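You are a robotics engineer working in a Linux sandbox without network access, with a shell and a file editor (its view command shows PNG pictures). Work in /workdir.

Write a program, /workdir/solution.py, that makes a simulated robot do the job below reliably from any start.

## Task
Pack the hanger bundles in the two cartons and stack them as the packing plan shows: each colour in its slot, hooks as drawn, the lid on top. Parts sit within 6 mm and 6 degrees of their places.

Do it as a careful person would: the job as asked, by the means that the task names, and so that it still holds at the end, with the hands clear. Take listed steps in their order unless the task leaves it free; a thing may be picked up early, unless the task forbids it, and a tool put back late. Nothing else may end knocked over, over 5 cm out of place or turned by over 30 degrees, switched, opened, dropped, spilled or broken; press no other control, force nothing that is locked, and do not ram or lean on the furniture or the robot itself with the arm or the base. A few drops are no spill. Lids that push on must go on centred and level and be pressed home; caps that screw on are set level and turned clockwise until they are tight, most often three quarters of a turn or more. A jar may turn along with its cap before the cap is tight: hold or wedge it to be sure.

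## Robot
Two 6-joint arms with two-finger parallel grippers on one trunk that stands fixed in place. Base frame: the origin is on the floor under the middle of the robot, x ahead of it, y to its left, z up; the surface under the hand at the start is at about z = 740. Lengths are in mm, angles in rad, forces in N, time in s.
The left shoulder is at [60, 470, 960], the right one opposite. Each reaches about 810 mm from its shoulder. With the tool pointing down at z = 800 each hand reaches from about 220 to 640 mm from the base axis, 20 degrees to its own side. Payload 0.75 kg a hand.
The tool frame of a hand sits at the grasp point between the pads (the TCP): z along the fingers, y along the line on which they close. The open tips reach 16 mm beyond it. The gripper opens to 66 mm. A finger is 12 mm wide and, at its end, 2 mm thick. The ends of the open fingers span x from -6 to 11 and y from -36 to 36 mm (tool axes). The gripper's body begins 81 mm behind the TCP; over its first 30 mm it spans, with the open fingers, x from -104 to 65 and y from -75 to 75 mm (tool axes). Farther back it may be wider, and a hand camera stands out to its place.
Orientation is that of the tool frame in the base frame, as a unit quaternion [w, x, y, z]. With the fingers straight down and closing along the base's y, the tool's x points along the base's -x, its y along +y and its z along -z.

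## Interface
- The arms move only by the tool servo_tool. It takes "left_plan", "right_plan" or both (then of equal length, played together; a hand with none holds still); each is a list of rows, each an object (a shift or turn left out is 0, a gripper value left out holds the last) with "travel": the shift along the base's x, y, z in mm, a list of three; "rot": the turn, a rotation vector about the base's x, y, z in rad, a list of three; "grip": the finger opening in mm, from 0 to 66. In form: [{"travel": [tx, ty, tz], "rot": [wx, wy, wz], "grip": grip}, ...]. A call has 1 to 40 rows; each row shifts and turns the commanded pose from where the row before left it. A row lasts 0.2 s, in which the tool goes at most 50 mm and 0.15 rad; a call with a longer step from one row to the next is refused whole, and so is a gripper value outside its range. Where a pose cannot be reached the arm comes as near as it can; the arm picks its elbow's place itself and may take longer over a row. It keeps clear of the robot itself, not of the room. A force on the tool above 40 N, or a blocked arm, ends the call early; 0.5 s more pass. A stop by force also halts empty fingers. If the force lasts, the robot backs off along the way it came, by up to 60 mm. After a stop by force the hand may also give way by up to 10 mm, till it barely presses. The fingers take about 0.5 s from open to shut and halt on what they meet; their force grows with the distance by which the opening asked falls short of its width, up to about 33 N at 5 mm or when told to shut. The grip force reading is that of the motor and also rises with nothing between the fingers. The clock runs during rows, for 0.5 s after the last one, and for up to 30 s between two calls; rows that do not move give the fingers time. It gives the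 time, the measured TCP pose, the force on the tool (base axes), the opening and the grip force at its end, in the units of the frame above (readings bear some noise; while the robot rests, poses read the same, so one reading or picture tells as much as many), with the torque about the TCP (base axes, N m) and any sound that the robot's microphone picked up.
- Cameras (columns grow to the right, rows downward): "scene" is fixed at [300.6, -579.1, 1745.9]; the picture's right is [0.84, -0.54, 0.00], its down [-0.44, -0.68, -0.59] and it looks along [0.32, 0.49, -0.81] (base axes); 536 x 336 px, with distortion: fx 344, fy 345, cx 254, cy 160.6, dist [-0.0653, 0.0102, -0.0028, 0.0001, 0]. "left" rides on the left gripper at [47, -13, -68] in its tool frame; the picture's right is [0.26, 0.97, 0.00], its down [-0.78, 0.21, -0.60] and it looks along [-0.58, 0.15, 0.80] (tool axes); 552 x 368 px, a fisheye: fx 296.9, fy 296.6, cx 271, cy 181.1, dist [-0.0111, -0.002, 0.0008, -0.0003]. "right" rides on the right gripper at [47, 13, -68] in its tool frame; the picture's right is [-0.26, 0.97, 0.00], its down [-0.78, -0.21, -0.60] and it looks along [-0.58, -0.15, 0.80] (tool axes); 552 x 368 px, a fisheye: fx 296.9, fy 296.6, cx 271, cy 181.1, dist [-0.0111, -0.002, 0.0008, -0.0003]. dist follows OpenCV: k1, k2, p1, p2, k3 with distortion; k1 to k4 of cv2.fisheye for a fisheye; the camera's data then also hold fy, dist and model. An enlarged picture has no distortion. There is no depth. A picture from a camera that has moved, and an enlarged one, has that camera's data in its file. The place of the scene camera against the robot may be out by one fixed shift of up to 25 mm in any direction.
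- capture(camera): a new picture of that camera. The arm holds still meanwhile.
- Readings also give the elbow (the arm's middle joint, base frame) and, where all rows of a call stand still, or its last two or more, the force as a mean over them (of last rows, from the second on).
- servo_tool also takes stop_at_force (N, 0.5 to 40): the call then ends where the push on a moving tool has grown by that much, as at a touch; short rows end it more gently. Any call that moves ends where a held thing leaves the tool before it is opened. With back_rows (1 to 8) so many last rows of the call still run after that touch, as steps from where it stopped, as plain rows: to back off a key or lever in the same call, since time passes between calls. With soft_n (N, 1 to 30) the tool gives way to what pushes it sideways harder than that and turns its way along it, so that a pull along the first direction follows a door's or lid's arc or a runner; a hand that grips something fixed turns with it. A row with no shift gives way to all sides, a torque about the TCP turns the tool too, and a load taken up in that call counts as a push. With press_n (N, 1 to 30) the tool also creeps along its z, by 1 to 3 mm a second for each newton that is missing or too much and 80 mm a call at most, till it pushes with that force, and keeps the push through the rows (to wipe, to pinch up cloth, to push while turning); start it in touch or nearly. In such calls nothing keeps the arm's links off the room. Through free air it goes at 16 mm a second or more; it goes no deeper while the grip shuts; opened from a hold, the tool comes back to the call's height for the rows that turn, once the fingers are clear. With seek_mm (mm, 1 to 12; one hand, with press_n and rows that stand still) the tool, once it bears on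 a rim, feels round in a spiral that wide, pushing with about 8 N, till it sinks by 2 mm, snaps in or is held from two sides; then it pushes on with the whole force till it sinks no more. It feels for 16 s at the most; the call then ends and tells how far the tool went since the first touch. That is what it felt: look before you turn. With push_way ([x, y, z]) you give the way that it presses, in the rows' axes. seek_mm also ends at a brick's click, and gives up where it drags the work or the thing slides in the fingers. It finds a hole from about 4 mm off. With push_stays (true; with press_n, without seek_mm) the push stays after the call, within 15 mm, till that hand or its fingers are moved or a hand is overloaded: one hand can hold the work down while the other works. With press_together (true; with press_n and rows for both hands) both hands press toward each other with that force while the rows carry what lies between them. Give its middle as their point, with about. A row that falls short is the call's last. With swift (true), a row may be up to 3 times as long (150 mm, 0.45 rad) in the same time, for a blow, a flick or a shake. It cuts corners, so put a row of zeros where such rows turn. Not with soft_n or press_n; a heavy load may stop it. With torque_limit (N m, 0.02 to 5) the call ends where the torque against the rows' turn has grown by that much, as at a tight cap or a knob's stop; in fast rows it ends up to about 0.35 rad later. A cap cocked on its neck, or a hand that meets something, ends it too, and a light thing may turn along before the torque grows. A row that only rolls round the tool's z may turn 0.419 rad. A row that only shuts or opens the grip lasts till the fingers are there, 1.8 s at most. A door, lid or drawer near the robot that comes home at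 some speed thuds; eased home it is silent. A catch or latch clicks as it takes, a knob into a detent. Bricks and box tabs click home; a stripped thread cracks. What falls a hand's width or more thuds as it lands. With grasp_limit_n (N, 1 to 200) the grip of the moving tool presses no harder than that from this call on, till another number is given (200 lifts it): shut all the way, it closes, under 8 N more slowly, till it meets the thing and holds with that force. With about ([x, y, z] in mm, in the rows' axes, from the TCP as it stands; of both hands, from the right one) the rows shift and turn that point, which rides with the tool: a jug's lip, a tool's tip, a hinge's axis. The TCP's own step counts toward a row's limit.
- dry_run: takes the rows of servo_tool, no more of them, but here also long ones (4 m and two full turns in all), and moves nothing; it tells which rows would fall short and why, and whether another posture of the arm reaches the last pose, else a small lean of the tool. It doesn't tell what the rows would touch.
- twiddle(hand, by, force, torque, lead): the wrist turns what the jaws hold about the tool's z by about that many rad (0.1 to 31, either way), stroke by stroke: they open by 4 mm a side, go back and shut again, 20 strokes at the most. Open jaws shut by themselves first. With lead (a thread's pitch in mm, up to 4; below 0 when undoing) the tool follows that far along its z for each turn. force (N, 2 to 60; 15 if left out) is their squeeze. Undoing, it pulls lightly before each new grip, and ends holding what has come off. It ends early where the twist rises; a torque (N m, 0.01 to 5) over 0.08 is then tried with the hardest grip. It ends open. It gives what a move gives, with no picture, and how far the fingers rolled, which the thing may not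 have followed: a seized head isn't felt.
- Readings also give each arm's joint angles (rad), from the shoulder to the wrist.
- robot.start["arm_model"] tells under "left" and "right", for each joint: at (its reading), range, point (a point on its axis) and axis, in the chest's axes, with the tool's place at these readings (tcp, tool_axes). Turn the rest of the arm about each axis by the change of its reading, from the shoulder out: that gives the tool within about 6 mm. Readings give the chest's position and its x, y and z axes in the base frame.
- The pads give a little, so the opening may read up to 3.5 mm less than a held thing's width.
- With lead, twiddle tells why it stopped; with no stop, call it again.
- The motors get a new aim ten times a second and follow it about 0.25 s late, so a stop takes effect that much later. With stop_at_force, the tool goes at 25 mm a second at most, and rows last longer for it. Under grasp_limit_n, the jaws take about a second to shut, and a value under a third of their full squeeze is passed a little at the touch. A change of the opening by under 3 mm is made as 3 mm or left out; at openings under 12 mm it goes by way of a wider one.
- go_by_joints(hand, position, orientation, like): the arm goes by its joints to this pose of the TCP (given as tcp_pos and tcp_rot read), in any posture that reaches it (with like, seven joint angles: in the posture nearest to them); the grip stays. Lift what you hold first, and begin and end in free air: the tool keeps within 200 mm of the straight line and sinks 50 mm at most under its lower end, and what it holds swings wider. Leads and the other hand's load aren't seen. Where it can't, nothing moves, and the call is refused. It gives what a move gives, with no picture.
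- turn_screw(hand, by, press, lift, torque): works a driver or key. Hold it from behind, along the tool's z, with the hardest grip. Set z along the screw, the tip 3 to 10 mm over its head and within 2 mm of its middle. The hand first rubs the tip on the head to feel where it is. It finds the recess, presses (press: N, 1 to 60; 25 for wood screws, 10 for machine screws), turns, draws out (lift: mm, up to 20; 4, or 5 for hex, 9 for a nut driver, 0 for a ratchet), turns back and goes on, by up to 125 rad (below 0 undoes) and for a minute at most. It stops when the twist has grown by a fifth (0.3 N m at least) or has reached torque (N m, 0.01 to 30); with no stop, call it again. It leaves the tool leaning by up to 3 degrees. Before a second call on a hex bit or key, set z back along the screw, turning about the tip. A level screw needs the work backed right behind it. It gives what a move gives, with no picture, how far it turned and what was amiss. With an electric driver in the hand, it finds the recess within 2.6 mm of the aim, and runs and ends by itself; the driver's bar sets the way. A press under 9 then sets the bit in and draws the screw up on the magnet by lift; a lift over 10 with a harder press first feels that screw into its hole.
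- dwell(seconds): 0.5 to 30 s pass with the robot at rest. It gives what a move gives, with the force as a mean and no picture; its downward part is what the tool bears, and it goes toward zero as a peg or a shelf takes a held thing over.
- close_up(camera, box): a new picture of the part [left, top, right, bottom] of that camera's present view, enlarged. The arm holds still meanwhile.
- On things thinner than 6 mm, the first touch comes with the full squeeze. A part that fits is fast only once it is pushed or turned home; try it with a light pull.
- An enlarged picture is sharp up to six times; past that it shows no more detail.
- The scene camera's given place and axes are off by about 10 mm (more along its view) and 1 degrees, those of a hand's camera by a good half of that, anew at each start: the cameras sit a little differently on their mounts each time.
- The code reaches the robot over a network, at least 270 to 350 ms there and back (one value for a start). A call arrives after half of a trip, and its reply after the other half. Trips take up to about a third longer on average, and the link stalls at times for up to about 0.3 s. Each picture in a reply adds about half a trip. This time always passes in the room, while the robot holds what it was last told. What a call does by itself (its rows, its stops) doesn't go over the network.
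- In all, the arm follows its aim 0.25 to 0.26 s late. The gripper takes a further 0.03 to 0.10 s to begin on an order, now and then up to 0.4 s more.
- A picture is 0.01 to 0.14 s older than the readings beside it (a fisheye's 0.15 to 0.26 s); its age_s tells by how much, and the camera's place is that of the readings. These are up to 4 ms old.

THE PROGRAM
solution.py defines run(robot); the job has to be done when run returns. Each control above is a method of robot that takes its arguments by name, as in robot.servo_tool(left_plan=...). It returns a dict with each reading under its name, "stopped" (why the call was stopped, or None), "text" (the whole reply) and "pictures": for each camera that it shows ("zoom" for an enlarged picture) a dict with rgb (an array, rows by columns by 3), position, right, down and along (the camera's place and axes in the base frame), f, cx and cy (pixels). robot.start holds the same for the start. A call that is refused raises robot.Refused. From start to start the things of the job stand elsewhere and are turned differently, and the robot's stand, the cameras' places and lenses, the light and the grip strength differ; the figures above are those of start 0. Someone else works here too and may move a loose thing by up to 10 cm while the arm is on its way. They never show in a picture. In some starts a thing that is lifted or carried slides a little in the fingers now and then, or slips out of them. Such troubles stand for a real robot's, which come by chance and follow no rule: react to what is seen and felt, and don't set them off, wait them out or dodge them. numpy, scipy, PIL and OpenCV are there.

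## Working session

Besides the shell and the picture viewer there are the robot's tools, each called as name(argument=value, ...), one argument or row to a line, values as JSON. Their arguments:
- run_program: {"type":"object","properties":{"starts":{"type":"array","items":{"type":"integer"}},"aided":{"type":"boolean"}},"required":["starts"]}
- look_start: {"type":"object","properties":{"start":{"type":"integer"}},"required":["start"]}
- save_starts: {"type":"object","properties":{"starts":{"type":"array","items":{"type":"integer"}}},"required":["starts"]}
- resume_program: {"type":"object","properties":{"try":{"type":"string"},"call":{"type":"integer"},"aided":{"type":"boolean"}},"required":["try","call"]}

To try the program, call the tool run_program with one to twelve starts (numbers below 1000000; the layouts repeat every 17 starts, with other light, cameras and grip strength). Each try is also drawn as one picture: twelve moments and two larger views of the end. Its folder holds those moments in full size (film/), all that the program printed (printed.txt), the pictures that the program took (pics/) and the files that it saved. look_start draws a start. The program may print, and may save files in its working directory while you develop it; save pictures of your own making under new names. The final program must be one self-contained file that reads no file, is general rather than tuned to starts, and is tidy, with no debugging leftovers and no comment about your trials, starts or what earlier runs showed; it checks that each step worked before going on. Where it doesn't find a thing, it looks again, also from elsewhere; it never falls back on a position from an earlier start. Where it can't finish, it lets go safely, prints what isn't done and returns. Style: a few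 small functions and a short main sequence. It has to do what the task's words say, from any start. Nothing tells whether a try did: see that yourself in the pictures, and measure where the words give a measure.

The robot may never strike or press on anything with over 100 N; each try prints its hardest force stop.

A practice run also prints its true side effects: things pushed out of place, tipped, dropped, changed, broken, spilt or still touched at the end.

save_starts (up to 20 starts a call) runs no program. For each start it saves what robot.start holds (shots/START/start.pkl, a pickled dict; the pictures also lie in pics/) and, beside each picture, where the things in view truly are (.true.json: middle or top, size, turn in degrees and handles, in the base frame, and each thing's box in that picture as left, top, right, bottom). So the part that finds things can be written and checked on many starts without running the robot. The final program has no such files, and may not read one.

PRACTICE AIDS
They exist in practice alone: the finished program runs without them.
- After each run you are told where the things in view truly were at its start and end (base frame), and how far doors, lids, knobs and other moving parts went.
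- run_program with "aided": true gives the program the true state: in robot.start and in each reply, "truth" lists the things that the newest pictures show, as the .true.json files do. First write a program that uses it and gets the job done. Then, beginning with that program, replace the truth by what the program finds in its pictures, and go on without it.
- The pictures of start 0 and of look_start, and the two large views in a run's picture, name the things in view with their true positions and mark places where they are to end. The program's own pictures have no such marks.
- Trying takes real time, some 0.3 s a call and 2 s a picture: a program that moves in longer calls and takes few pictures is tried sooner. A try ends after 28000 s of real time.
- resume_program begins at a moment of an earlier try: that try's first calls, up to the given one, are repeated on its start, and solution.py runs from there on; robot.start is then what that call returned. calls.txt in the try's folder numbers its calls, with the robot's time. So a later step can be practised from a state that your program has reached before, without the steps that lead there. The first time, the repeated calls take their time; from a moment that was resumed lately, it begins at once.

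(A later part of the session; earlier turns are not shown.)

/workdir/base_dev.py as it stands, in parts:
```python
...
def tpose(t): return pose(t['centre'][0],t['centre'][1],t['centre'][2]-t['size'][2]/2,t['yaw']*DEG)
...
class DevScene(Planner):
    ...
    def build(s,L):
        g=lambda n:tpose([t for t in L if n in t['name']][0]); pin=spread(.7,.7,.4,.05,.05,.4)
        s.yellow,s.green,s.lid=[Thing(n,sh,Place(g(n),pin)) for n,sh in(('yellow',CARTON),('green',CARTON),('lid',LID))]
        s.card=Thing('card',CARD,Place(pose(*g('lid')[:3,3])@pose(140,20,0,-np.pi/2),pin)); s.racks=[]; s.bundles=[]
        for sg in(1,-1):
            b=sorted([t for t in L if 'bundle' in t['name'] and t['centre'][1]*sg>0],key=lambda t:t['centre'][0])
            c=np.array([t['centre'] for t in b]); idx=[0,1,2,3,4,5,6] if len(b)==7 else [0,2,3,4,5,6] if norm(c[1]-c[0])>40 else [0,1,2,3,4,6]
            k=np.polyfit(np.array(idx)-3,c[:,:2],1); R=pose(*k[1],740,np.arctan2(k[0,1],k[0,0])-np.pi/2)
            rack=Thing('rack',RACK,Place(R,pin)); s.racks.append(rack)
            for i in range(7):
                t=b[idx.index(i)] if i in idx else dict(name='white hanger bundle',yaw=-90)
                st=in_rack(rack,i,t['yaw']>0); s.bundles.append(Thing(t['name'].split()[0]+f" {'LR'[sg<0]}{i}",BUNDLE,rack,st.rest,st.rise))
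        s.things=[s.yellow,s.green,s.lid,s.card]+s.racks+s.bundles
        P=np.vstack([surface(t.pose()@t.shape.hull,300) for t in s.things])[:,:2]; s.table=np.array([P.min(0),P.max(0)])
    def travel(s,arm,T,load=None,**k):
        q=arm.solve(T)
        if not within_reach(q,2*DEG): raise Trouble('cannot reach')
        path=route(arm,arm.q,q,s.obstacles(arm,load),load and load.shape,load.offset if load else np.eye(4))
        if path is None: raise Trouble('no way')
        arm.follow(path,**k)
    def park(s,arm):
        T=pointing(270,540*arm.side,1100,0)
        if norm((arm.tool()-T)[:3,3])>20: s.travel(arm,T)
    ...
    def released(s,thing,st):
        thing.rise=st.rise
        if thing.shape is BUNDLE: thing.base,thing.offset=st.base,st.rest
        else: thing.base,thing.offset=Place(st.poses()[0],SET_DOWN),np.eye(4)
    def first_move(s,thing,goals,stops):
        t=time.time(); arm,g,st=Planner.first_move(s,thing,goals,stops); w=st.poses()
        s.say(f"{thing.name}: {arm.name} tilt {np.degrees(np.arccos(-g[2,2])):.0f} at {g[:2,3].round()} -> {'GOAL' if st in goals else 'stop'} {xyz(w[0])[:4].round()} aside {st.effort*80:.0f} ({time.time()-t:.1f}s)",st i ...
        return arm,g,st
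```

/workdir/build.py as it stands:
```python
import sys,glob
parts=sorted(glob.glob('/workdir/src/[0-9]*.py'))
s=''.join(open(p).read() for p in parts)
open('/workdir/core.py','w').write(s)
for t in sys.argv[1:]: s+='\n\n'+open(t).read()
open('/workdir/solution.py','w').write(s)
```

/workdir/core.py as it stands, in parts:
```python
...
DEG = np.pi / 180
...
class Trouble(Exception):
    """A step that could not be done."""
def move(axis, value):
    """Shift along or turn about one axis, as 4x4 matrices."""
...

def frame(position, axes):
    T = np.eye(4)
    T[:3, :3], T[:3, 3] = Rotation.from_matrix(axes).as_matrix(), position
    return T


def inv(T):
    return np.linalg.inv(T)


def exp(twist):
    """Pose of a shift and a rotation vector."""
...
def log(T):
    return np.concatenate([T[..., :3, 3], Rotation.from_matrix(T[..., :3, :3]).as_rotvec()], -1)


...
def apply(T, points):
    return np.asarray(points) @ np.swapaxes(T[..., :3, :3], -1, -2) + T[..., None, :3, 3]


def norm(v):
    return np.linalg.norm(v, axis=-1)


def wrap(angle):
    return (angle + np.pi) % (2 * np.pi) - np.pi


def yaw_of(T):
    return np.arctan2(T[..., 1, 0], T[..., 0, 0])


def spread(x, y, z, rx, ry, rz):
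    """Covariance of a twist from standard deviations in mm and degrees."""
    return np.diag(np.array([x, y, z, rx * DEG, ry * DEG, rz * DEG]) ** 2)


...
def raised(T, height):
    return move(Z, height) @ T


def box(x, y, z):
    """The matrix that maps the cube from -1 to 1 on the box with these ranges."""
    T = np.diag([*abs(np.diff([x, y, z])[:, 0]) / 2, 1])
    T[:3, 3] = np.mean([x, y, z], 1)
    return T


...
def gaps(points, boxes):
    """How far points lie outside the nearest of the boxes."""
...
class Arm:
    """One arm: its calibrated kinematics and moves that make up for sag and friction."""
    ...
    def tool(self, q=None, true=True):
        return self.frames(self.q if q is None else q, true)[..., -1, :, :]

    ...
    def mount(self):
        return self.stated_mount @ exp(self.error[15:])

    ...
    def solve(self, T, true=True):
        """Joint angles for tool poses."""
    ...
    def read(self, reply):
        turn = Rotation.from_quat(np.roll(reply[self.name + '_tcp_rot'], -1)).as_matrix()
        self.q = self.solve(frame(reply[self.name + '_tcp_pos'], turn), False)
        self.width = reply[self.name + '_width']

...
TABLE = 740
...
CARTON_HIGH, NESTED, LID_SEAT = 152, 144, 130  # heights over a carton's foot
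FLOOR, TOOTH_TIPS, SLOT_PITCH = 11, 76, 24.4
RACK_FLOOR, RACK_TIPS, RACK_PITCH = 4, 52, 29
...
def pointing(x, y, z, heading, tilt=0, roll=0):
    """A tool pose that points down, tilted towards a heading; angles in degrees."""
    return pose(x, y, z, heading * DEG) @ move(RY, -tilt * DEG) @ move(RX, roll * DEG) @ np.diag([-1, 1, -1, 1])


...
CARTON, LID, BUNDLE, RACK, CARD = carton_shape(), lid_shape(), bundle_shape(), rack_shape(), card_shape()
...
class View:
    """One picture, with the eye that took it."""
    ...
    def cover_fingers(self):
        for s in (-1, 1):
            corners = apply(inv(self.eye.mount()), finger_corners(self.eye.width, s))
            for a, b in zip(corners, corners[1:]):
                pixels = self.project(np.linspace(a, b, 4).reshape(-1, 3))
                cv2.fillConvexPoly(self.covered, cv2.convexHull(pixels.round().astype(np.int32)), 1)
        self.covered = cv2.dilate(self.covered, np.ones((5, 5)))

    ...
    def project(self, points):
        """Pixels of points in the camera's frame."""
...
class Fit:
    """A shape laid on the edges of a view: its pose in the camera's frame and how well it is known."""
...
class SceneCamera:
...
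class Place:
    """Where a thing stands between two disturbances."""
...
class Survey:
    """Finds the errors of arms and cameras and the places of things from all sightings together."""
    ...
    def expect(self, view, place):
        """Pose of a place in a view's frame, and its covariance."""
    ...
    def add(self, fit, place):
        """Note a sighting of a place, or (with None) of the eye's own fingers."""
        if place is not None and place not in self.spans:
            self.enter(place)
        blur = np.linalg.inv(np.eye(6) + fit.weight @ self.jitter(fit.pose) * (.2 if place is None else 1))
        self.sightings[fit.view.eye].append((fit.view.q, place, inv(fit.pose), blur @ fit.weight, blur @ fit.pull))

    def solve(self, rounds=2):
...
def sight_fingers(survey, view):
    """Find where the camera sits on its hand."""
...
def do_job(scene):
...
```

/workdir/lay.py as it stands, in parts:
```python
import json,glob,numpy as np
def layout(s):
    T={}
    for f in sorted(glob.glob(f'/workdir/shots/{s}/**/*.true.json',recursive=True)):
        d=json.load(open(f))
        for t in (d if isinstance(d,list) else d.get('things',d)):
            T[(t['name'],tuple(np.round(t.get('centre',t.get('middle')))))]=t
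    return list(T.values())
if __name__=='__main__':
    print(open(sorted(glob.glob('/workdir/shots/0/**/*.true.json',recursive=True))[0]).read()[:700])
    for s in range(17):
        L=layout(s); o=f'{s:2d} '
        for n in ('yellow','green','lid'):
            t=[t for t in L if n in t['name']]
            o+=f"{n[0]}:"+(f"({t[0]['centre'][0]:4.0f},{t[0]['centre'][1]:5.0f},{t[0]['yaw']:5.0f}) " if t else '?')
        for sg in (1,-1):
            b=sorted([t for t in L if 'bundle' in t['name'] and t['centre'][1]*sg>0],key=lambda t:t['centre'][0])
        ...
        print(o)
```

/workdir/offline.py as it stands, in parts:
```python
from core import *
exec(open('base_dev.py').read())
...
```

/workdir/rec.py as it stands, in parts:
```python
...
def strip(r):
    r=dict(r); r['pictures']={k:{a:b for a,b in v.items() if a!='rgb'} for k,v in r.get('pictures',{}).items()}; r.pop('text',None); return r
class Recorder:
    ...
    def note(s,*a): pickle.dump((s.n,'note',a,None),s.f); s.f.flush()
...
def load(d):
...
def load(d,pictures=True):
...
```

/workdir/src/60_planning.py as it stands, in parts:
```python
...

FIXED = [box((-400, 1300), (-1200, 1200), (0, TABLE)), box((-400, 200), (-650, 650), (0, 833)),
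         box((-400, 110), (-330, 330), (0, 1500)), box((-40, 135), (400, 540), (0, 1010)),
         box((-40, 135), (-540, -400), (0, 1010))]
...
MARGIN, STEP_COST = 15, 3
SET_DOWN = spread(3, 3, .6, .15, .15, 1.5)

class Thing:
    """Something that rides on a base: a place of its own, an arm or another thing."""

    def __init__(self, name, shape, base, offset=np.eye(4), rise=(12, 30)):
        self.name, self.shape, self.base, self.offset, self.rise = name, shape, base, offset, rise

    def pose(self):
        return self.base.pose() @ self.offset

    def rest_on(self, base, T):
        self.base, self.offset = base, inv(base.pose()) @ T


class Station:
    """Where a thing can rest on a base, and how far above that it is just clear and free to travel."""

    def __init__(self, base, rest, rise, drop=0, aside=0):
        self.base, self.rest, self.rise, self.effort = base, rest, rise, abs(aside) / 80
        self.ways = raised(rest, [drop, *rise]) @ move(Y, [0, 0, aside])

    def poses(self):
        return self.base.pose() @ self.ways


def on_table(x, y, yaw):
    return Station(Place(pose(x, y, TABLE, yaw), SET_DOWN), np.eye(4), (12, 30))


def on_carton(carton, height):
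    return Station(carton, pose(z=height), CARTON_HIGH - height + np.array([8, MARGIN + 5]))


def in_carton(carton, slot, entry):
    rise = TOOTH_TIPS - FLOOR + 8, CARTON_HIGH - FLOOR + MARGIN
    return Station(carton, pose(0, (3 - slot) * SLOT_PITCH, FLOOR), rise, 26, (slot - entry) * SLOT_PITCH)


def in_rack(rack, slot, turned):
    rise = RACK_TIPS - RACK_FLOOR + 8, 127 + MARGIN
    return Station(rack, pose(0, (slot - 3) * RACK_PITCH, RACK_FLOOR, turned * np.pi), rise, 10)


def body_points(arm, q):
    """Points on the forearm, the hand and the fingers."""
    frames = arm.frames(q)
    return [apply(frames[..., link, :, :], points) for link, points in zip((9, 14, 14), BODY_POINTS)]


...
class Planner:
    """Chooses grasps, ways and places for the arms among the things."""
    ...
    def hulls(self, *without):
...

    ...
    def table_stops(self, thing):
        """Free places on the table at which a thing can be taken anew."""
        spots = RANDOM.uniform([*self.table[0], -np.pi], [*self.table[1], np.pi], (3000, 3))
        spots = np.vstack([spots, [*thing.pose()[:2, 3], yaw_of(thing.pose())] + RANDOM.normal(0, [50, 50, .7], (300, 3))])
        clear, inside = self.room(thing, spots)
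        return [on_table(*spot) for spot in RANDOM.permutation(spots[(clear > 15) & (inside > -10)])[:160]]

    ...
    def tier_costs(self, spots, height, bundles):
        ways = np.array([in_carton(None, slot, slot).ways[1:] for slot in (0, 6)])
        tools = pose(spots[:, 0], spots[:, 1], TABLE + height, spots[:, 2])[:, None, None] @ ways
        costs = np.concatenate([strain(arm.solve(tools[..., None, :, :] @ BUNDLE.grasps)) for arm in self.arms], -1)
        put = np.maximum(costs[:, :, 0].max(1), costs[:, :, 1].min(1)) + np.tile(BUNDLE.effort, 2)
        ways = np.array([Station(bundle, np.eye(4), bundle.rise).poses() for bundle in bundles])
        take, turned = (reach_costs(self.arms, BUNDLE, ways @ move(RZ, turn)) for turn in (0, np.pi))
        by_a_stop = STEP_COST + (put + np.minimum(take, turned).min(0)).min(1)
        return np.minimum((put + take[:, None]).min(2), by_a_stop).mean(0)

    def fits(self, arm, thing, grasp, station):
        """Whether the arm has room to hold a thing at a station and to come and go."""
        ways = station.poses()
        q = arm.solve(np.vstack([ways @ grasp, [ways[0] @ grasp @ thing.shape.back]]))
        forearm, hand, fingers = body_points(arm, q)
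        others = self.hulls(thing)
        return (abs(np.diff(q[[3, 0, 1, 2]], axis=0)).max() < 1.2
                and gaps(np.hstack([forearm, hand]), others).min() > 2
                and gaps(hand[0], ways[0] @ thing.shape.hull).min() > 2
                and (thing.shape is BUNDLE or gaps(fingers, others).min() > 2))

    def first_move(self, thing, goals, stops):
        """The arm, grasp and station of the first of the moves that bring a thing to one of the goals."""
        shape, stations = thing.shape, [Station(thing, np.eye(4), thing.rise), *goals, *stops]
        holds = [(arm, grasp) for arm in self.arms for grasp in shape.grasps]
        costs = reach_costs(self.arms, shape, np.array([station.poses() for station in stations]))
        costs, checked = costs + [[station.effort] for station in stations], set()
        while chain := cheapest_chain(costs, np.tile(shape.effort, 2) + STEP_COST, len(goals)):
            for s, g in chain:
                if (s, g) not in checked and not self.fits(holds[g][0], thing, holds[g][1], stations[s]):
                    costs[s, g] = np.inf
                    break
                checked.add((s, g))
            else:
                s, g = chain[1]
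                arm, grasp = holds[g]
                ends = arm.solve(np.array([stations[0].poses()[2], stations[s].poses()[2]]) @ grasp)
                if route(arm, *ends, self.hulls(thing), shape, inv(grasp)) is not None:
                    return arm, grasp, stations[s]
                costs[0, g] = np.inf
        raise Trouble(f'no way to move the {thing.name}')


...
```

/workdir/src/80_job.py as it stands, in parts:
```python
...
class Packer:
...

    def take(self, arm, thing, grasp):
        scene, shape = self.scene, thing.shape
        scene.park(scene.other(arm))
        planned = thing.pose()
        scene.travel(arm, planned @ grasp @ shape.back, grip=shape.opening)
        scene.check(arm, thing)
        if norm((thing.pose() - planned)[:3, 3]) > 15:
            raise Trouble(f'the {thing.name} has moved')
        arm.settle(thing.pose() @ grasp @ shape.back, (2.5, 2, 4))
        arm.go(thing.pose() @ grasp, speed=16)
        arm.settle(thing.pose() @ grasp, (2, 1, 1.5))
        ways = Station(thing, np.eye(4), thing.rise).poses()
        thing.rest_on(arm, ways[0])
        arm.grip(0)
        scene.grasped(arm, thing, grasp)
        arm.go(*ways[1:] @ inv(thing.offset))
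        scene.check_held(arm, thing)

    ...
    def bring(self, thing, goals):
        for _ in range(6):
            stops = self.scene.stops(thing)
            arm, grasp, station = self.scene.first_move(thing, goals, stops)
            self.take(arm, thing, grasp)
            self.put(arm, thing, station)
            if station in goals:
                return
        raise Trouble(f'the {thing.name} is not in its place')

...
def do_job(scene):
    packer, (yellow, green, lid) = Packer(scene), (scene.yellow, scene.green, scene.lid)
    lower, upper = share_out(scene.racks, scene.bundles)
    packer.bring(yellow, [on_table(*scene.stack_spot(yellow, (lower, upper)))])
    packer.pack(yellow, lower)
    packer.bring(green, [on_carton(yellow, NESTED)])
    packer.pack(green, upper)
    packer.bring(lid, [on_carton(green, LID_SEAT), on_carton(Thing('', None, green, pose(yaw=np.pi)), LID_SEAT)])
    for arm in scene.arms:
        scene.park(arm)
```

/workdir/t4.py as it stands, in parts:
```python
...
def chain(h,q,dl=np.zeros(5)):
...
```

View /workdir/v/a.png

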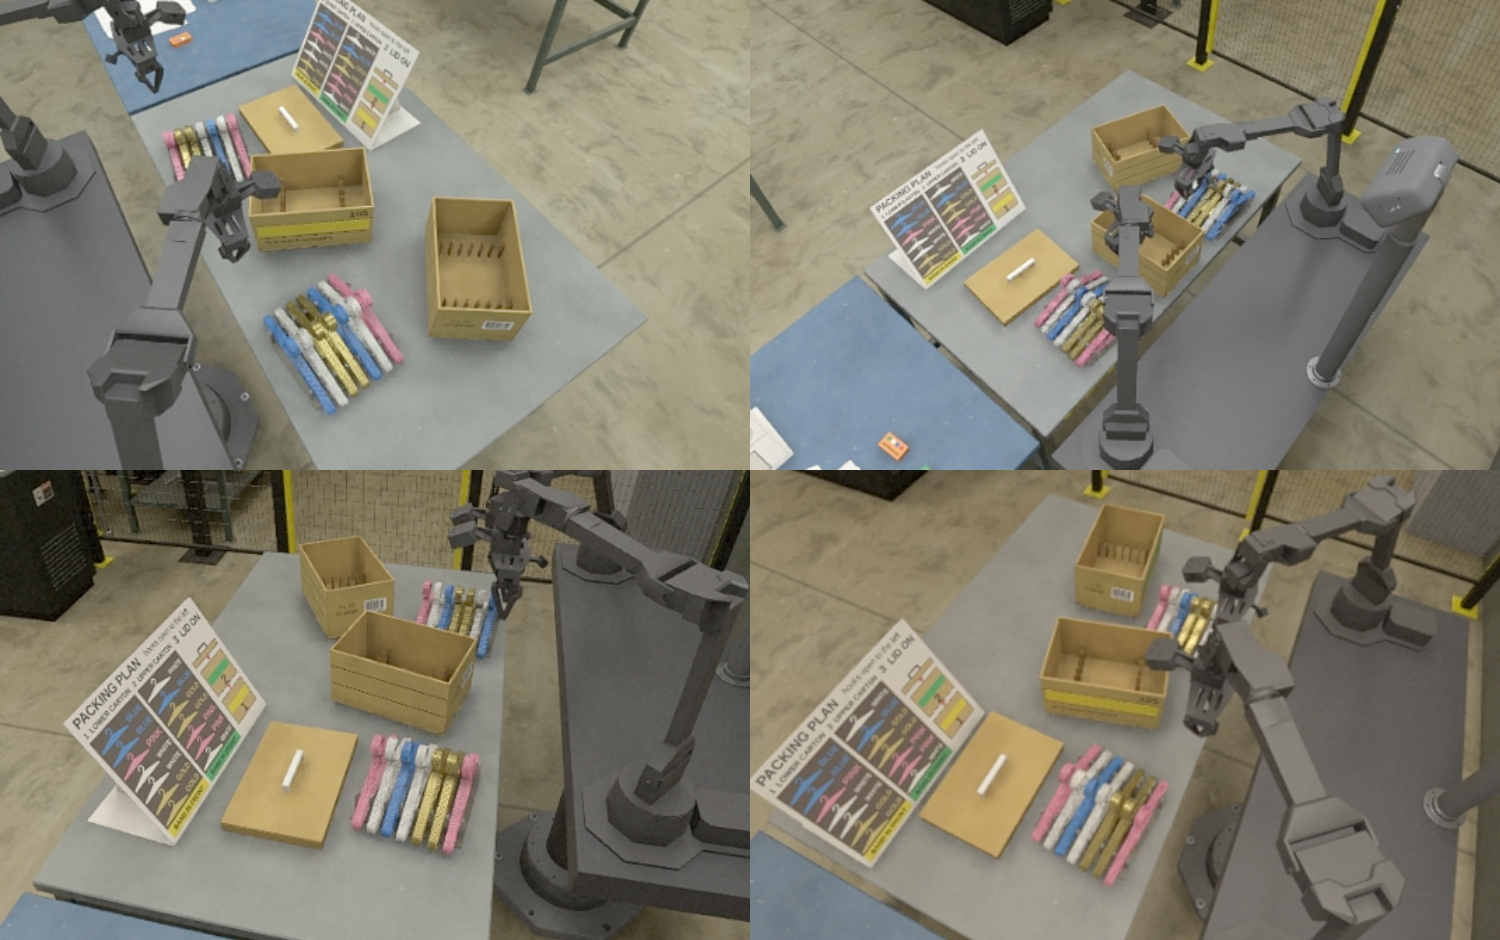

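```bash
cd /workdir && python3 - <<'E'
p='/workdir/src/60_planning.py'; s=open(p).read()
s=s.replace("box((-400, 110), (-330, 330), (0, 1500))","box((-400, -40), (-150, 150), (0, 1600))").replace("box((-400, 200), (-650, 650), (0, 833))","box((-400, 185), (-650, 650), (0, 835))")
open(p,'w').write(s)
E
export OMP_NUM_THREADS=1 OPENBLAS_NUM_THREADS=1; python3 build.py; (python3 offline.py 1 2 3 5 7 8 > v/o1.txt &  python3 offline.py 11 12 14 15 16 > v/o2.txt; wait); cat v/o1.txt v/o2.txt; python3 -c "
from dbg import *
st=pickle.load(open('shots/1/start.pkl','rb')); print(st['arm_model']['left'])"
```

```text
1
    yellow: right tilt 0 at [ -3. -90.] -> GOAL [345. -61. 740. -90.] aside 0 (0.5s)
    green: right tilt 18 at [ 8. 90.] -> stop [ 646. -356.  740.  103.] aside 0 (0.1s)
    green: right tilt 32 at [-11.  90.] -> GOAL [345. -61. 884. -90.] aside 0 (0.7s)
    gold L1: left tilt 0 at [3. 0.] -> stop [335. 235. 754. -95.] aside 0 (0.0s)
    white L5: left tilt 0 at [3. 0.] -> stop [306. 238. 754. -95.] aside 0 (0.0s)
    lid: left tilt 36 at [3. 0.] -> GOAL [ 345.  -61. 1014.  -90.] aside 0 (1.0s)
  ok 11s rows 1487 calls 239
2
    yellow: left tilt 0 at [136.  -3.] -> GOAL [302.  47. 740.  91.] aside 0 (0.1s)
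    green: right tilt 32 at [136.  31.] -> stop [608.  36. 740. 168.] aside 0 (0.1s)
    green: left tilt 18 at [136.   8.] -> GOAL [302.  47. 884.  91.] aside 0 (0.2s)
    lid: left tilt 20 at [3. 0.] -> GOAL [ 302.   47. 1014.  -89.] aside 0 (0.6s)
  ok 8s rows 1526 calls 216
3
    yellow: left tilt 18 at [ -8. -90.] -> GOAL [309.  14. 740.  91.] aside 0 (0.3s)
    green: right tilt 32 at [ 11. -90.] -> GOAL [309.  14. 884.  91.] aside 0 (0.2s)
    lid: left tilt 20 at [3. 0.] -> GOAL [ 309.   14. 1014.  -89.] aside 0 (0.6s)
  ok 10s rows 1464 calls 205
5
    yellow: right tilt 0 at [ -3. -90.] -> GOAL [335. -89. 740. -88.] aside 0 (0.3s)
    green: right tilt 0 at [136.  -3.] -> GOAL [335. -89. 884. -88.] aside 0 (0.2s)
    gold L1: left tilt 0 at [3. 0.] -> stop [356. 204. 754. -89.] aside 0 (0.0s)
    white L5: left tilt 0 at [3. 0.] -> stop [327. 204. 754. -89.] aside 0 (0.0s)
    lid: left tilt 47 at [2. 0.] -> GOAL [ 335.  -89. 1014.  -88.] aside 0 (0.6s)
  ok 11s rows 1414 calls 228
7
    yellow: right tilt 32 at [-136.   11.] -> stop [ 564. -118.  740.  -58.] aside 0 (0.1s)
    yellow: right tilt 32 at [136.  11.] -> GOAL [ 624. -234.  740. -174.] aside 0 (0.2s)
    green: right tilt 0 at [136.   3.] -> GOAL [ 624. -234.  884. -174.] aside 0 (0.5s)
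    blue L4: left tilt 0 at [3. 0.] -> stop [348. 163. 754. -80.] aside 0 (0.0s)
    gold L1: left tilt 0 at [-3.  0.] -> stop [291. 153. 754. -80.] aside 0 (0.0s)
    pink L6: left tilt 0 at [3. 0.] -> stop [319. 158. 754. -80.] aside 0 (0.0s)
    white L5: left tilt 0 at [3. 0.] -> stop [319. 158. 754. -80.] aside 0 (0.0s)
    lid: left tilt 42 at [-3.  0.] -> stop [ 571.  -17.  740. -166.] aside 0 (0.4s)
    lid: left tilt 42 at [-3.  0.] -> stop [ 551.  -12.  740. -159.] aside 0 (1.4s)
  FAILED no way
8
    yellow: right tilt 18 at [  8. -90.] -> GOAL [302.  -2. 740.  91.] aside 0 (0.4s)
    green: right tilt 45 at [136. -29.] -> stop [ 669. -319.  740.  -46.] aside 0 (0.1s)
    green: right tilt 32 at [ 11. -90.] -> GOAL [302.  -2. 884.  91.] aside 0 (0.2s)
    lid: left tilt 20 at [3. 0.] -> GOAL [ 302.   -2. 1014.  -89.] aside 0 (0.5s)
  ok 10s rows 1533 calls 215
11
    yellow: left tilt 0 at [136.  -3.] -> GOAL [347.  46. 740.  90.] aside 0 (0.1s)
    green: right tilt 32 at [136. -31.] -> stop [ 687. -282.  740. -161.] aside 0 (0.1s)
    green: right tilt 18 at [136.  -8.] -> stop [ 604. -212.  740.  131.] aside 0 (0.2s)
    green: right tilt 18 at [ 8. 90.] -> GOAL [347.  46. 884.  90.] aside 0 (0.3s)
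    lid: left tilt 20 at [3. 0.] -> GOAL [ 347.   46. 1014.  -90.] aside 0 (0.9s)
  ok 10s rows 1598 calls 227
12
    yellow: left tilt 0 at [ 3. 90.] -> GOAL [319.  69. 740. -90.] aside 0 (0.2s)
    green: right tilt 32 at [136. -31.] -> GOAL [319.  69. 884. -90.] aside 0 (0.3s)
    lid: left tilt 20 at [3. 0.] -> GOAL [ 319.   69. 1014.  -90.] aside 0 (0.7s)
  ok 8s rows 1256 calls 205
14
    yellow: left tilt 0 at [-136.    3.] -> GOAL [363.  31. 740. -90.] aside 0 (0.1s)
    green: right tilt 32 at [78. 90.] -> GOAL [363.  31. 884. -90.] aside 0 (0.2s)
    lid: left tilt 22 at [3. 0.] -> GOAL [ 363.   31. 1014.  -90.] aside 0 (1.1s)
  ok 8s rows 1279 calls 205
15
    yellow: left tilt 0 at [-136.    3.] -> GOAL [305.  -1. 740. -90.] aside 0 (0.1s)
    green: right tilt 18 at [ -8. -90.] -> GOAL [305.  -1. 884. -90.] aside 0 (0.2s)
    lid: left tilt 20 at [3. 0.] -> GOAL [ 305.   -1. 1014.  -90.] aside 0 (0.6s)
  ok 8s rows 1235 calls 205
16
    yellow: left tilt 0 at [-136.   -3.] -> GOAL [349.  53. 740. -90.] aside 0 (0.2s)
    green: right tilt 45 at [136. -29.] -> GOAL [349.  53. 884. -90.] aside 0 (0.2s)
    lid: left tilt 22 at [3. 0.] -> GOAL [ 349.   53. 1014.  -90.] aside 0 (0.6s)
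  ok 7s rows 1261 calls 205
{'at': [0.90809, 0.30613, 0.00017, 1.27269, 0.0, 1.57429, 0.90565], 'range': [[-3.05433, 3.05433], [-1.81514, 1.22173], [0.0, 0.0], [0.03491, 3.10669], [-3.05433, 3.05433], [-1.8326, 2.19911], [-3.05433, 3.05433]], 'point': [[60.0, 470.0, -48.0], [60.0, 470.0, 0.0], [60.0, 470.0, 0.0], [150.5, 354.0, 268.1], [273.6, 196.3, 266.5], [335.1, 117.5, 265.7], [334.4, 118.4, 161.0]], 'axis': [[0.0, 0.0, -1.0], [0.7883, 0.6152, 0.0], [0.0, 0.0, 0.0], [0.7883, 0.6152, 0.0], [-0.6152, 0.7883, 0.008], [0.7883, 0.6152, 0.0], [0.007, -0.0089, 0.9999]], 'slides': [False, False, False, False, False, False, False], 'tcp': [333.8, 119.3, 66.0], 'tool_axes': [[-1.0, 0.0016, 0.0062], [0.0017, 1.0, 0.0089], [-0.0062, 0.0089, -0.9999]]}
```

```bash
cd /workdir && python3 - <<'E'
p='/workdir/src/60_planning.py'; s=open(p).read()
a=s.index('class Thing:'); b=s.index('def body_points')
s=s[:a]+'''class Thing:
    """Something that rides on a base: a place of its own, an arm or another thing."""

    def __init__(self, name, shape, base, offset=np.eye(4)):
        self.name, self.shape, self.base, self.offset = name, shape, base, offset

    def pose(self):
        return self.base.pose() @ self.offset

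    def rest_on(self, base, T):
        self.base, self.offset = base, inv(base.pose()) @ T


class Station:
    """Where a thing rests on a base, how far above that it is let go and is just clear, and where it comes in."""

    def __init__(self, base, rest=np.eye(4), drop=0, hover=12, aside=0):
        self.base, self.rest, self.aside = base, rest, aside
        self.ways = raised(rest, [drop, hover, hover]) @ move(Y, [0, 0, aside])

    def poses(self):
        return self.base.pose() @ self.ways


def on_table(x, y, yaw):
    return Station(Place(pose(x, y, TABLE, yaw), SET_DOWN))


def on_carton(carton, height, yaw=0):
    return Station(carton, pose(z=height, yaw=yaw), 0, CARTON_HIGH - height + 8)


def in_carton(carton, slot, entry):
    rest = pose(0, (3 - slot) * SLOT_PITCH, FLOOR)
    return Station(carton, rest, 26, TOOTH_TIPS - FLOOR + 8, (slot - entry) * SLOT_PITCH)


def in_rack(rack, slot, turned):
    return Station(rack, pose(0, (slot - 3) * RACK_PITCH, RACK_FLOOR, turned * np.pi), 10, RACK_TIPS - RACK_FLOOR + 8)


'''+s[b:]
s=s.replace("""        ways = np.array([in_carton(None, slot, slot).ways[1:] for slot in (0, 6)])
""","""        ways = pose(0, [[-3 * SLOT_PITCH], [3 * SLOT_PITCH]], [TOOTH_TIPS + 8, CARTON_HIGH + MARGIN + 3])
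""")
s=s.replace("np.array([Station(bundle, np.eye(4), bundle.rise).poses() for bundle in bundles])","np.array([self.open_way(bundle, Station(bundle)).poses() for bundle in bundles])")
s=s.replace("""    def fits(self""","""    def open_way(self, thing, station):
        \"\"\"Raise a station's last pose until the thing is free to travel from there.\"\"\"
        others = self.hulls(thing)
        for _ in range(60):
            lack = MARGIN + 1 - gaps(apply(station.poses()[2], thing.shape.points), others).min()
            if lack < 0:
                break
            station.ways[2] = raised(station.ways[2], 4)
        return station

    def fits(self""")
s=s.replace("""        \"\"\"The arm, grasp and station of the first of the moves that bring a thing to one of the goals.\"\"\"
        shape, stations = thing.shape, [Station(thing, np.eye(4), thing.rise), *goals, *stops]
""","""        \"\"\"The first arm and grasp, and all stations, of the moves that bring a thing to one of the goals.\"\"\"
        shape, stations = thing.shape, [self.open_way(thing, s) for s in (Station(thing), *goals, *stops)]
""")
s=s.replace("[[station.effort] for station in stations]","[[abs(station.aside) / 80] for station in stations]")
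s=s.replace("return arm, grasp, stations[s]\n","return arm, grasp, [stations[0]] + [stations[s] for s, g in chain[1::2]]\n")
s=s.replace("(clear > 15) & (inside > -10)","(clear > MARGIN + 3) & (inside > -10)")
s=s.replace("lack = MARGIN + 1 - gaps(apply(station.poses()[2], thing.shape.points), others).min()\n            if lack < 0:","if gaps(apply(station.poses()[2], thing.shape.points), others).min() > MARGIN + 1:")
open(p,'w').write(s)
p='/workdir/src/80_job.py'; s=open(p).read()
s=s.replace("def take(self, arm, thing, grasp):","def take(self, arm, thing, grasp, station):").replace("ways = Station(thing, np.eye(4), thing.rise).poses()","ways = station.poses()")
s=s.replace("""        for _ in range(6):
            stops = self.scene.stops(thing)
            arm, grasp, station = self.scene.first_move(thing, goals, stops)
            self.take(arm, thing, grasp)
""","""        later = []
        for _ in range(6):
            arm, grasp, (start, station, *later) = self.scene.first_move(thing, goals, later[:-1] + self.scene.stops(thing))
            self.take(arm, thing, grasp, start)
""")
s=s.replace("[on_carton(green, LID_SEAT), on_carton(Thing('', None, green, pose(yaw=np.pi)), LID_SEAT)]","[on_carton(green, LID_SEAT, yaw) for yaw in (0, np.pi)]")
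open(p,'w').write(s)
p='/workdir/base_dev.py'; s=open(p).read()
s=s.replace(",st.rest,st.rise)",",st.rest)").replace("        thing.rise=st.rise\n","").replace("arm,g,st=Planner.first_move(s,thing,goals,stops); w=","arm,g,sts=Planner.first_move(s,thing,goals,stops); st=sts[1]; w=").replace("{st.effort*80:.0f}","{st.aside:.0f} up {sts[0].ways[2][2,3]:.0f},{w[2][2,3]-w[0][2,3]:.0f}").replace("return arm,g,st\n","return arm,g,sts\n")
open(p,'w').write(s)
E
export OMP_NUM_THREADS=1 OPENBLAS_NUM_THREADS=1; python3 build.py; (python3 offline.py 1 7 0 > v/o1.txt 2>&1 &  python3 offline.py 9 10 > v/o2.txt 2>&1; wait); cat v/o1.txt v/o2.txt
```

```text
1
    yellow: right tilt 0 at [ -3. -90.] -> GOAL [345. -61. 740. -90.] aside 0 up 20,20 (0.4s)
    green: right tilt 18 at [ 8. 90.] -> stop [ 646. -356.  740.  103.] aside 0 up 20,20 (0.3s)
    green: right tilt 32 at [-11.  90.] -> GOAL [345. -61. 884. -90.] aside 0 up 20,28 (0.6s)
    gold L1: left tilt 0 at [3. 0.] -> stop [335. 235. 754. -95.] aside 0 up 144,134 (0.1s)
    white L5: left tilt 0 at [3. 0.] -> stop [306. 238. 754. -95.] aside 0 up 68,58 (0.1s)
    lid: left tilt 36 at [3. 0.] -> GOAL [ 345.  -61. 1014.  -90.] aside 0 up 20,42 (0.7s)
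  ok 15s rows 1474 calls 239
7
    yellow: right tilt 45 at [-76. -90.] -> stop [ 594. -106.  740.  -31.] aside 0 up 252,20 (0.3s)
    yellow: right tilt 18 at [  8. -90.] -> stop [ 574. -160.  740.  -65.] aside 0 up 20,20 (0.2s)
    yellow: right tilt 18 at [136.   8.] -> GOAL [ 631. -226.  740. -170.] aside 0 up 20,72 (0.2s)
    green: right tilt 0 at [136.   3.] -> GOAL [ 631. -226.  884. -170.] aside 0 up 20,28 (0.4s)
    blue L4: left tilt 0 at [3. 0.] -> stop [348. 163. 754. -80.] aside 0 up 144,134 (0.1s)
    gold L1: left tilt 0 at [3. 0.] -> stop [291. 153. 754. -80.] aside 0 up 144,134 (0.1s)
    pink L6: left tilt 0 at [3. 0.] -> stop [319. 158. 754. -80.] aside 0 up 144,58 (0.1s)
    white L5: left tilt 0 at [3. 0.] -> stop [319. 158. 754. -80.] aside 0 up 68,58 (0.1s)
  FAILED no way to move the lid
0
    yellow: left tilt 0 at [-136.    3.] -> GOAL [395.  55. 740. -90.] aside 0 up 20,20 (0.5s)
    green: right tilt 45 at [-136.   29.] -> stop [ 748. -239.  740.  108.] aside 0 up 20,20 (0.3s)
    green: right tilt 45 at [136.  29.] -> stop [ 742. -309.  740.  175.] aside 0 up 20,20 (0.3s)
    green: right tilt 32 at [ 78. -90.] -> GOAL [395.  55. 884. -90.] aside 0 up 20,28 (0.4s)
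    lid: left tilt 27 at [3. 0.] -> GOAL [ 395.   55. 1014.  -90.] aside 0 up 20,42 (1.3s)
  ok 14s rows 1349 calls 227
9
    yellow: right tilt 18 at [136.  -8.] -> GOAL [400. -14. 740. -90.] aside 0 up 20,88 (0.3s)
    green: right tilt 18 at [ -8. -90.] -> GOAL [400. -14. 884. -90.] aside 0 up 20,28 (0.5s)
    gold L1: left tilt 0 at [3. 0.] -> stop [390. 278. 754. -96.] aside 0 up 144,134 (0.2s)
    white L5: left tilt 28 at [11. -0.] -> stop [361. 281. 754. -96.] aside 0 up 252,58 (0.2s)
    lid: left tilt 39 at [3. 0.] -> GOAL [ 400.  -14. 1014.  -90.] aside 0 up 20,42 (0.5s)
  ok 12s rows 1372 calls 228
10
    yellow: left tilt 32 at [136.  11.] -> GOAL [339. 116. 740. -99.] aside 0 up 252,20 (0.4s)
    green: right tilt 32 at [136.  11.] -> GOAL [339. 116. 884. -99.] aside 0 up 20,28 (0.4s)
    lid: left tilt 20 at [3. 0.] -> GOAL [ 339.  116. 1014.  -99.] aside 0 up 72,42 (0.9s)
  ok 15s rows 1261 calls 205
```

```bash
cd /workdir && python3 - <<'E'
p='/workdir/src/60_planning.py'; s=open(p).read()
s=s.replace("""        others = self.hulls(thing)
        for _ in range(60):
""","""        others = self.hulls(thing)
        others = others[others[:, 2, 3] + abs(others[:, 2, :3]).sum(1) < (station.base.pose() @ station.rest)[2, 3] + 145]
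        for _ in range(40):
""")
s=s.replace("until the thing is free to travel from there","until the thing is above all low things near it")
open(p,'w').write(s)
E
cat > e2.py <<'E'
exec(open('/workdir/base_dev.py').read())
from rec import Recorder
import traceback
class Aided(DevScene):
    def __init__(s,robot):
        s.r=Recorder(robot); Planner.__init__(s,[Arm(s.r,h) for h in ('left','right')]); s.cam=SceneCamera(robot.start['pictures']['scene']); s.S=Survey(s.arms+[s.cam]); s.f=open('log.txt','w')
        s.build(s.r.capture(camera='scene')['truth']); s.marks=[s.yellow,s.green,s.lid]; s.clock=0
        for a in s.arms: s.park(a)
        s.r.capture(camera='scene')
        for a in s.arms:
            for r,ang,z,head,tilt,roll in ((300,0,1080,0,0,0),(330,30,1050,50,10,15),(380,50,1040,-10,-10,-10),(380,10,1050,70,0,-20),(420,40,1030,40,20,0),(330,20,1060,-40,-5,10)):
                g=-a.side; s.travel(a,pointing(60+r*np.cos(ang*DEG),g*(-470+r*np.sin(ang*DEG)),z,g*head,tilt,g*roll),rest=1); s.look(a,'survey')
            s.park(a)
    def say(s,t,minor=0): print(f"{s.r.n:3d} {s.r.last.get('clock',0):4.0f}",t,file=s.f,flush=True)
    def true(s,thing):
        c=apply(thing.pose(),[(0,0,{BUNDLE:63.5,CARTON:76,LID:25}[thing.shape])])[0]
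        L=[t for t in s.r.last['truth'] if thing.name.split()[0] in t['name']]
        if not L: return None,'unlisted'
        t=min(L,key=lambda t:norm(np.array(t['centre'])-c)); e=thing.pose()[:3,:3].T@(np.array(t['centre'])-c)
        return t,f"true-believed {e} yaw {wrap(t['yaw']*DEG-yaw_of(thing.pose()))/DEG:.1f} tilt {t['tilt']} (bel {np.degrees(np.arccos(min(1,thing.pose()[2,2]))):.1f}) z {t['foot_top_z']}"
    def look(s,a,tag,thing=None):
        v=View(s.r.capture(camera=a.name)['pictures'][a.name],a)
        if a.width>25 and not any(t.base is a for t in s.things): sight_fingers(s.S,v); s.S.solve()
        v.cover_fingers(); o=''
        for m in s.marks:
            if not isinstance(m.base,Place): continue
            t,e=s.true(m)
            if t and (norm(np.array(t['centre'][:2])-m.pose()[:2,3])>4 or abs(wrap(t['yaw']*DEG-yaw_of(m.pose())))>2*DEG): s.say(f'!!! {m.name} elsewhere {e}'); s.pin(m,t)
            Z,cov=s.S.expect(v,m.base); f=Fit(v,m.shape,Z,cov,np.vstack([inv(v.pose())@t.pose()@t.shape.boxes for t in s.things if t is not m and t.shape is not CARD]))
            if f.share>.6 and f.count>50: s.S.add(f,m.base); s.S.solve()
            if f.count: o+=f' {m.name[0]}:{f.share:.2f}/{f.count}'
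        s.r.note('view',tag,a.name,v.pose(),a.tool(),a.mount(),a.width,thing and thing.name,{t.name+(str(s.racks.index(t)) if t in s.racks else ''):t.pose() for t in s.things}); return o
    def pin(s,m,t): m.base,m.offset=Place(tpose(t),spread(.7,.7,.4,.05,.05,.4)),np.eye(4)
    def zoom(s,P,size):
        c=s.r.start['pictures']['scene']; v=View(c,s.cam); u=v.project(apply(inv(v.pose()),[P]))[0]; w=size*c['f']/norm(np.array(P)-c['position'])/2
        s.r.close_up(camera='scene',box=[float(x) for x in (max(0,u[0]-w),max(0,u[1]-w*.62),min(535,u[0]+w),min(335,u[1]+w*.62))])
    def check(s,a,thing):
        o=s.look(a,'before',thing); t,e=s.true(thing); s.say(f'  before {e}{o}')
        if t and thing.shape is BUNDLE and 3<norm(np.array(t['centre'][:2])-thing.pose()[:2,3])<110 and not(thing.name.startswith('white R')): s.say('!!! bundle elsewhere'); thing.rest_on(thing.base,tpose(t))
    def grasped(s,a,thing,grasp):
        e=log(grasp@thing.offset); s.say(f"  shut width {a.width} force {s.r.last[a.name+'_grasp_force']} grasp error {e[:3]} {e[3:]/DEG}")
        T=thing.offset; T=T@grasp  # pinch frame in the tool frame
        e=log(T); e[[1,3,5]]=0; thing.offset=exp(e)@inv(grasp)
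    def check_held(s,a,thing,base=None):
        o=s.look(a,'held' if base is None else 'over',thing); t,e=s.true(thing); s.say(f"  {'held' if base is None else 'over'} w {a.width} {e}{o}")
        if a.width<thing.shape.thick-3: raise Trouble('lost')
        if thing.shape is not BUNDLE and t and t['tilt']<3:
            T=thing.pose(); c=apply(T,[(0,0,t['size'][2]/2 if 0 else {CARTON:76,LID:25}[thing.shape])])[0]; T[:3,3]+=np.array(t['centre'])-c; thing.rest_on(a,T)
        if base is not None and thing.pose()[2,3]>base.pose()[2,3]+150 and (thing.shape is not BUNDLE or s.r.n%2): s.zoom(thing.pose()[:3,3]+[0,0,20],420); s.r.note('zoom',thing.name,thing.pose(),base.pose())
    def entered(s,a,thing,T):
        e=log(inv(T@thing.offset)@thing.pose()); s.say(f"  down {e[:3]} {e[3:]/DEG} force {s.r.last[a.name+'_force']} {s.true(thing)[1]}")
    def check_put(s,a,thing,st):
        if thing.shape is not BUNDLE:
            t,e=s.true(thing); s.say('  put '+e)
            if t: s.pin(thing,t)
        o=s.look(a,'after',thing); s.say(f'  after {s.true(thing)[1]}{o}')
def run(robot):
    s=Aided(robot)
    try: do_job(s); print('done')
    except Trouble as e: s.say(f'TROUBLE {e}'); print('TROUBLE',e)
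    s.r.capture(camera='scene')
E
python3 build.py e2.py
```

```text
(no output)
```

run_program(
  starts=[14,3,4,12],
  aided=true,
)

```text
start 14: the program ran to its end; ended at 557 s after 336 calls; force stops 0; side effects: none; picture: runs/011_start14/film.png
truly, at the start (base frame, mm): yellow banded carton middle [517.0, 49.0, 816.0], turned -5.0 degrees; green banded carton middle [706.0, -291.0, 816.0], turned 129.0 degrees; carton lid middle [648.0, 386.0, 765.0], turned -88.0 degrees; gold hanger bundle middle [370.0, -300.0, 808.0], turned -94.0 degrees; gold hanger bundle middle [374.0, 407.0, 808.0], turned -97.0 degrees; white hanger bundle middle [457.0, -306.0, 808.0], turned -94.0 degrees; white hanger bundle middle [461.0, 397.0, 808.0], turned 83.0 degrees; pink hanger bundle middle [317.0, 414.0, 808.0], turned -97.0 degrees; blue hanger bundle middle [312.0, -295.0, 808.0], turned -94.0 degrees; blue hanger bundle middle [428.0, -304.0, 808.0], turned -94.0 degrees; white hanger bundle middle [403.0, 404.0, 808.0], turned -97.0 degrees; pink hanger bundle middle [486.0, -308.0, 808.0], turned -94.0 degrees; pink hanger bundle middle [489.0, 394.0, 808.0], turned -97.0 degrees; gold hanger bundle middle [345.0, 411.0, 808.0], turned 83.0 degrees; gold hanger bundle middle [399.0, -302.0, 808.0], turned 86.0 degrees; blue hanger bundle middle [432.0, 401.0, 808.0], turned -97.0 degrees
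truly, at the end (base frame, mm): yellow banded carton middle [371.0, 44.0, 816.0], turned -92.0 degrees; green banded carton middle [371.0, 43.0, 960.0], turned -92.0 degrees; carton lid middle [371.0, 43.0, 1039.0], turned -91.0 degrees; gold hanger bundle middle [372.0, 44.0, 961.0], turned -92.0 degrees; white hanger bundle middle [444.0, 42.0, 961.0], turned -92.0 degrees; gold hanger bundle middle [395.0, 43.0, 961.0], turned -92.0 degrees; blue hanger bundle middle [420.0, 41.0, 961.0], turned -92.0 degrees; bundle holder middle [403.0, 404.0, 766.0], turned -97.0 degrees; bundle holder middle [399.0, -302.0, 766.0], turned -94.0 degrees
done

start 3: the program ran to its end; ended at 589 s after 315 calls; force stops 0; side effects: none; picture: runs/011_start3/film.png
truly, at the start (base frame, mm): yellow banded carton middle [456.0, 11.0, 816.0], turned -171.0 degrees; green banded carton middle [616.0, -340.0, 816.0], turned -103.0 degrees; carton lid middle [604.0, 307.0, 765.0], turned -96.0 degrees; gold hanger bundle middle [320.0, -321.0, 808.0], turned -85.0 degrees; gold hanger bundle middle [318.0, 327.0, 808.0], turned -100.0 degrees; white hanger bundle middle [407.0, -313.0, 808.0], turned -85.0 degrees; white hanger bundle middle [404.0, 311.0, 808.0], turned 80.0 degrees; pink hanger bundle middle [261.0, 337.0, 808.0], turned -100.0 degrees; blue hanger bundle middle [262.0, -326.0, 808.0], turned -85.0 degrees; blue hanger bundle middle [378.0, -316.0, 808.0], turned -85.0 degrees; white hanger bundle middle [347.0, 321.0, 808.0], turned -100.0 degrees; pink hanger bundle middle [436.0, -310.0, 808.0], turned -85.0 degrees; pink hanger bundle middle [432.0, 306.0, 808.0], turned -100.0 degrees; gold hanger bundle middle [290.0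, 332.0, 808.0], turned 80.0 degrees; gold hanger bundle middle [349.0, -318.0, 808.0], turned 95.0 degrees; blue hanger bundle middle [375.0, 316.0, 808.0], turned -100.0 degrees
truly, at the end (base frame, mm): yellow banded carton middle [307.0, 17.0, 816.0], turned 90.0 degrees; green banded carton middle [305.0, 21.0, 964.0], turned 90.0 degrees; carton lid middle [305.0, 20.0, 1043.0], turned -90.0 degrees; gold hanger bundle middle [306.0, 20.0, 965.0], turned 90.0 degrees; white hanger bundle middle [378.0, 22.0, 965.0], turned 90.0 degrees; pink hanger bundle middle [330.0, 20.0, 965.0], turned 90.0 degrees; pink hanger bundle middle [354.0, 17.0, 965.0], turned 90.0 degrees; gold hanger bundle middle [281.0, 19.0, 965.0], turned 90.0 degrees; blue hanger bundle middle [258.0, 21.0, 965.0], turned 90.0 degrees; bundle holder middle [347.0, 321.0, 766.0], turned -100.0 degrees; bundle holder middle [349.0, -318.0, 766.0], turned -85.0 degrees
done

start 4: the program ran to its end; ended at 564 s after 367 calls; force stops 0; side effects: none; picture: runs/011_start4/film.png
truly, at the start (base frame, mm): yellow banded carton middle [584.0, 103.0, 816.0], turned -2.0 degrees; green banded carton middle [753.0, -178.0, 816.0], turned -77.0 degrees; carton lid middle [703.0, 407.0, 765.0], turned -82.0 degrees; gold hanger bundle middle [430.0, -251.0, 808.0], turned -83.0 degrees; gold hanger bundle middle [417.0, 370.0, 808.0], turned -94.0 degrees; white hanger bundle middle [517.0, -241.0, 808.0], turned -83.0 degrees; white hanger bundle middle [504.0, 363.0, 808.0], turned 86.0 degrees; pink hanger bundle middle [359.0, 374.0, 808.0], turned -94.0 degrees; blue hanger bundle middle [373.0, -258.0, 808.0], turned -83.0 degrees; blue hanger bundle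 middle [488.0, -244.0, 808.0], turned -83.0 degrees; white hanger bundle middle [446.0, 367.0, 808.0], turned -94.0 degrees; pink hanger bundle middle [545.0, -238.0, 808.0], turned -83.0 degrees; pink hanger bundle middle [533.0, 361.0, 808.0], turned -94.0 degrees; gold hanger bundle middle [388.0, 372.0, 808.0], turned 86.0 degrees; gold hanger bundle middle [459.0, -248.0, 808.0], turned 97.0 degrees; blue hanger bundle middle [475.0, 365.0, 808.0], turned -94.0 degrees
truly, at the end (base frame, mm): yellow banded carton middle [397.0, 48.0, 816.0], turned -87.0 degrees; green banded carton middle [396.0, 47.0, 960.0], turned -87.0 degrees; carton lid middle [396.0, 61.0, 1049.0], turned -86.0 degrees; white hanger bundle middle [323.0, 44.0, 961.0], turned -87.0 degrees; white hanger bundle middle [468.0, 51.0, 961.0], turned -87.0 degrees; pink hanger bundle middle [347.0, 43.0, 961.0], turned -87.0 degrees; blue hanger bundle middle [443.0, 51.0, 961.0], turned -87.0 degrees; bundle holder middle [446.0, 367.0, 766.0], turned -94.0 degrees
done

start 12: the program ran to its end; ended at 348 s after 210 calls; force stops 0; side effects: none; picture: runs/011_start12/film.png
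truly, at the start (base frame, mm): yellow banded carton middle [566.0, 101.0, 816.0], turned 80.0 degrees; green banded carton middle [668.0, -238.0, 816.0], turned -60.0 degrees; carton lid middle [606.0, 447.0, 765.0], turned -84.0 degrees; gold hanger bundle middle [346.0, -233.0, 808.0], turned -98.0 degrees; gold hanger bundle middle [328.0, 404.0, 808.0], turned -84.0 degrees; white hanger bundle middle [432.0, -246.0, 808.0], turned -98.0 degrees; white hanger bundle middle [415.0, 413.0, 808.0], turned 96.0 degrees; pink hanger bundle middle [270.0, 397.0, 808.0], turned -84.0 degrees; blue hanger bundle middle [288.0, -225.0, 808.0], turned -98.0 degrees; blue hanger bundle middle [403.0, -242.0, 808.0], turned -98.0 degrees; white hanger bundle middle [357.0, 407.0, 808.0], turned -84.0 degrees; pink hanger bundle middle [461.0, -250.0, 808.0], turned -98.0 degrees; pink hanger bundle middle [443.0, 416.0, 808.0], turned -84.0 degrees; gold hanger bundle middle [299.0, 400.0, 808.0], turned 96.0 degrees; gold hanger bundle middle [375.0, -238.0, 808.0], turned 82.0 degrees; blue hanger bundle middle [386.0, 410.0, 808.0], turned -84.0 degrees
truly, at the end (base frame, mm): yellow banded carton middle [324.0, 68.0, 816.0], turned -90.0 degrees; green banded carton middle [325.0, 68.0, 960.0], turned -90.0 degrees; carton lid middle [606.0, 447.0, 765.0], turned -84.0 degrees; gold hanger bundle middle [328.0, 404.0, 808.0], turned -84.0 degrees; white hanger bundle middle [415.0, 413.0, 808.0], turned 96.0 degrees; pink hanger bundle middle [270.0, 397.0, 808.0], turned -84.0 degrees; blue hanger bundle middle [396.0, 67.0, 817.0], turned -89.0 degrees; blue hanger bundle middle [371.0, 65.0, 817.0], turned -90.0 degrees; white hanger bundle middle [397.0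, 71.0, 961.0], turned -90.0 degrees; pink hanger bundle middle [349.0, 69.0, 817.0], turned -90.0 degrees; pink hanger bundle middle [443.0, 416.0, 808.0], turned -84.0 degrees; gold hanger bundle middle [299.0, 400.0, 808.0], turned 96.0 degrees; blue hanger bundle middle [384.0, 411.0, 808.0], turned -84.0 degrees; white hanger bundle middle [324.0, 67.0, 817.0], turned -90.0 degrees; bundle holder middle [357.0, 407.0, 766.0], turned -84.0 degrees
TROUBLE the left arm was stopped: stopped in row 5 (left hand): the held thing left the tool; the commanded pose is now the measured one
```

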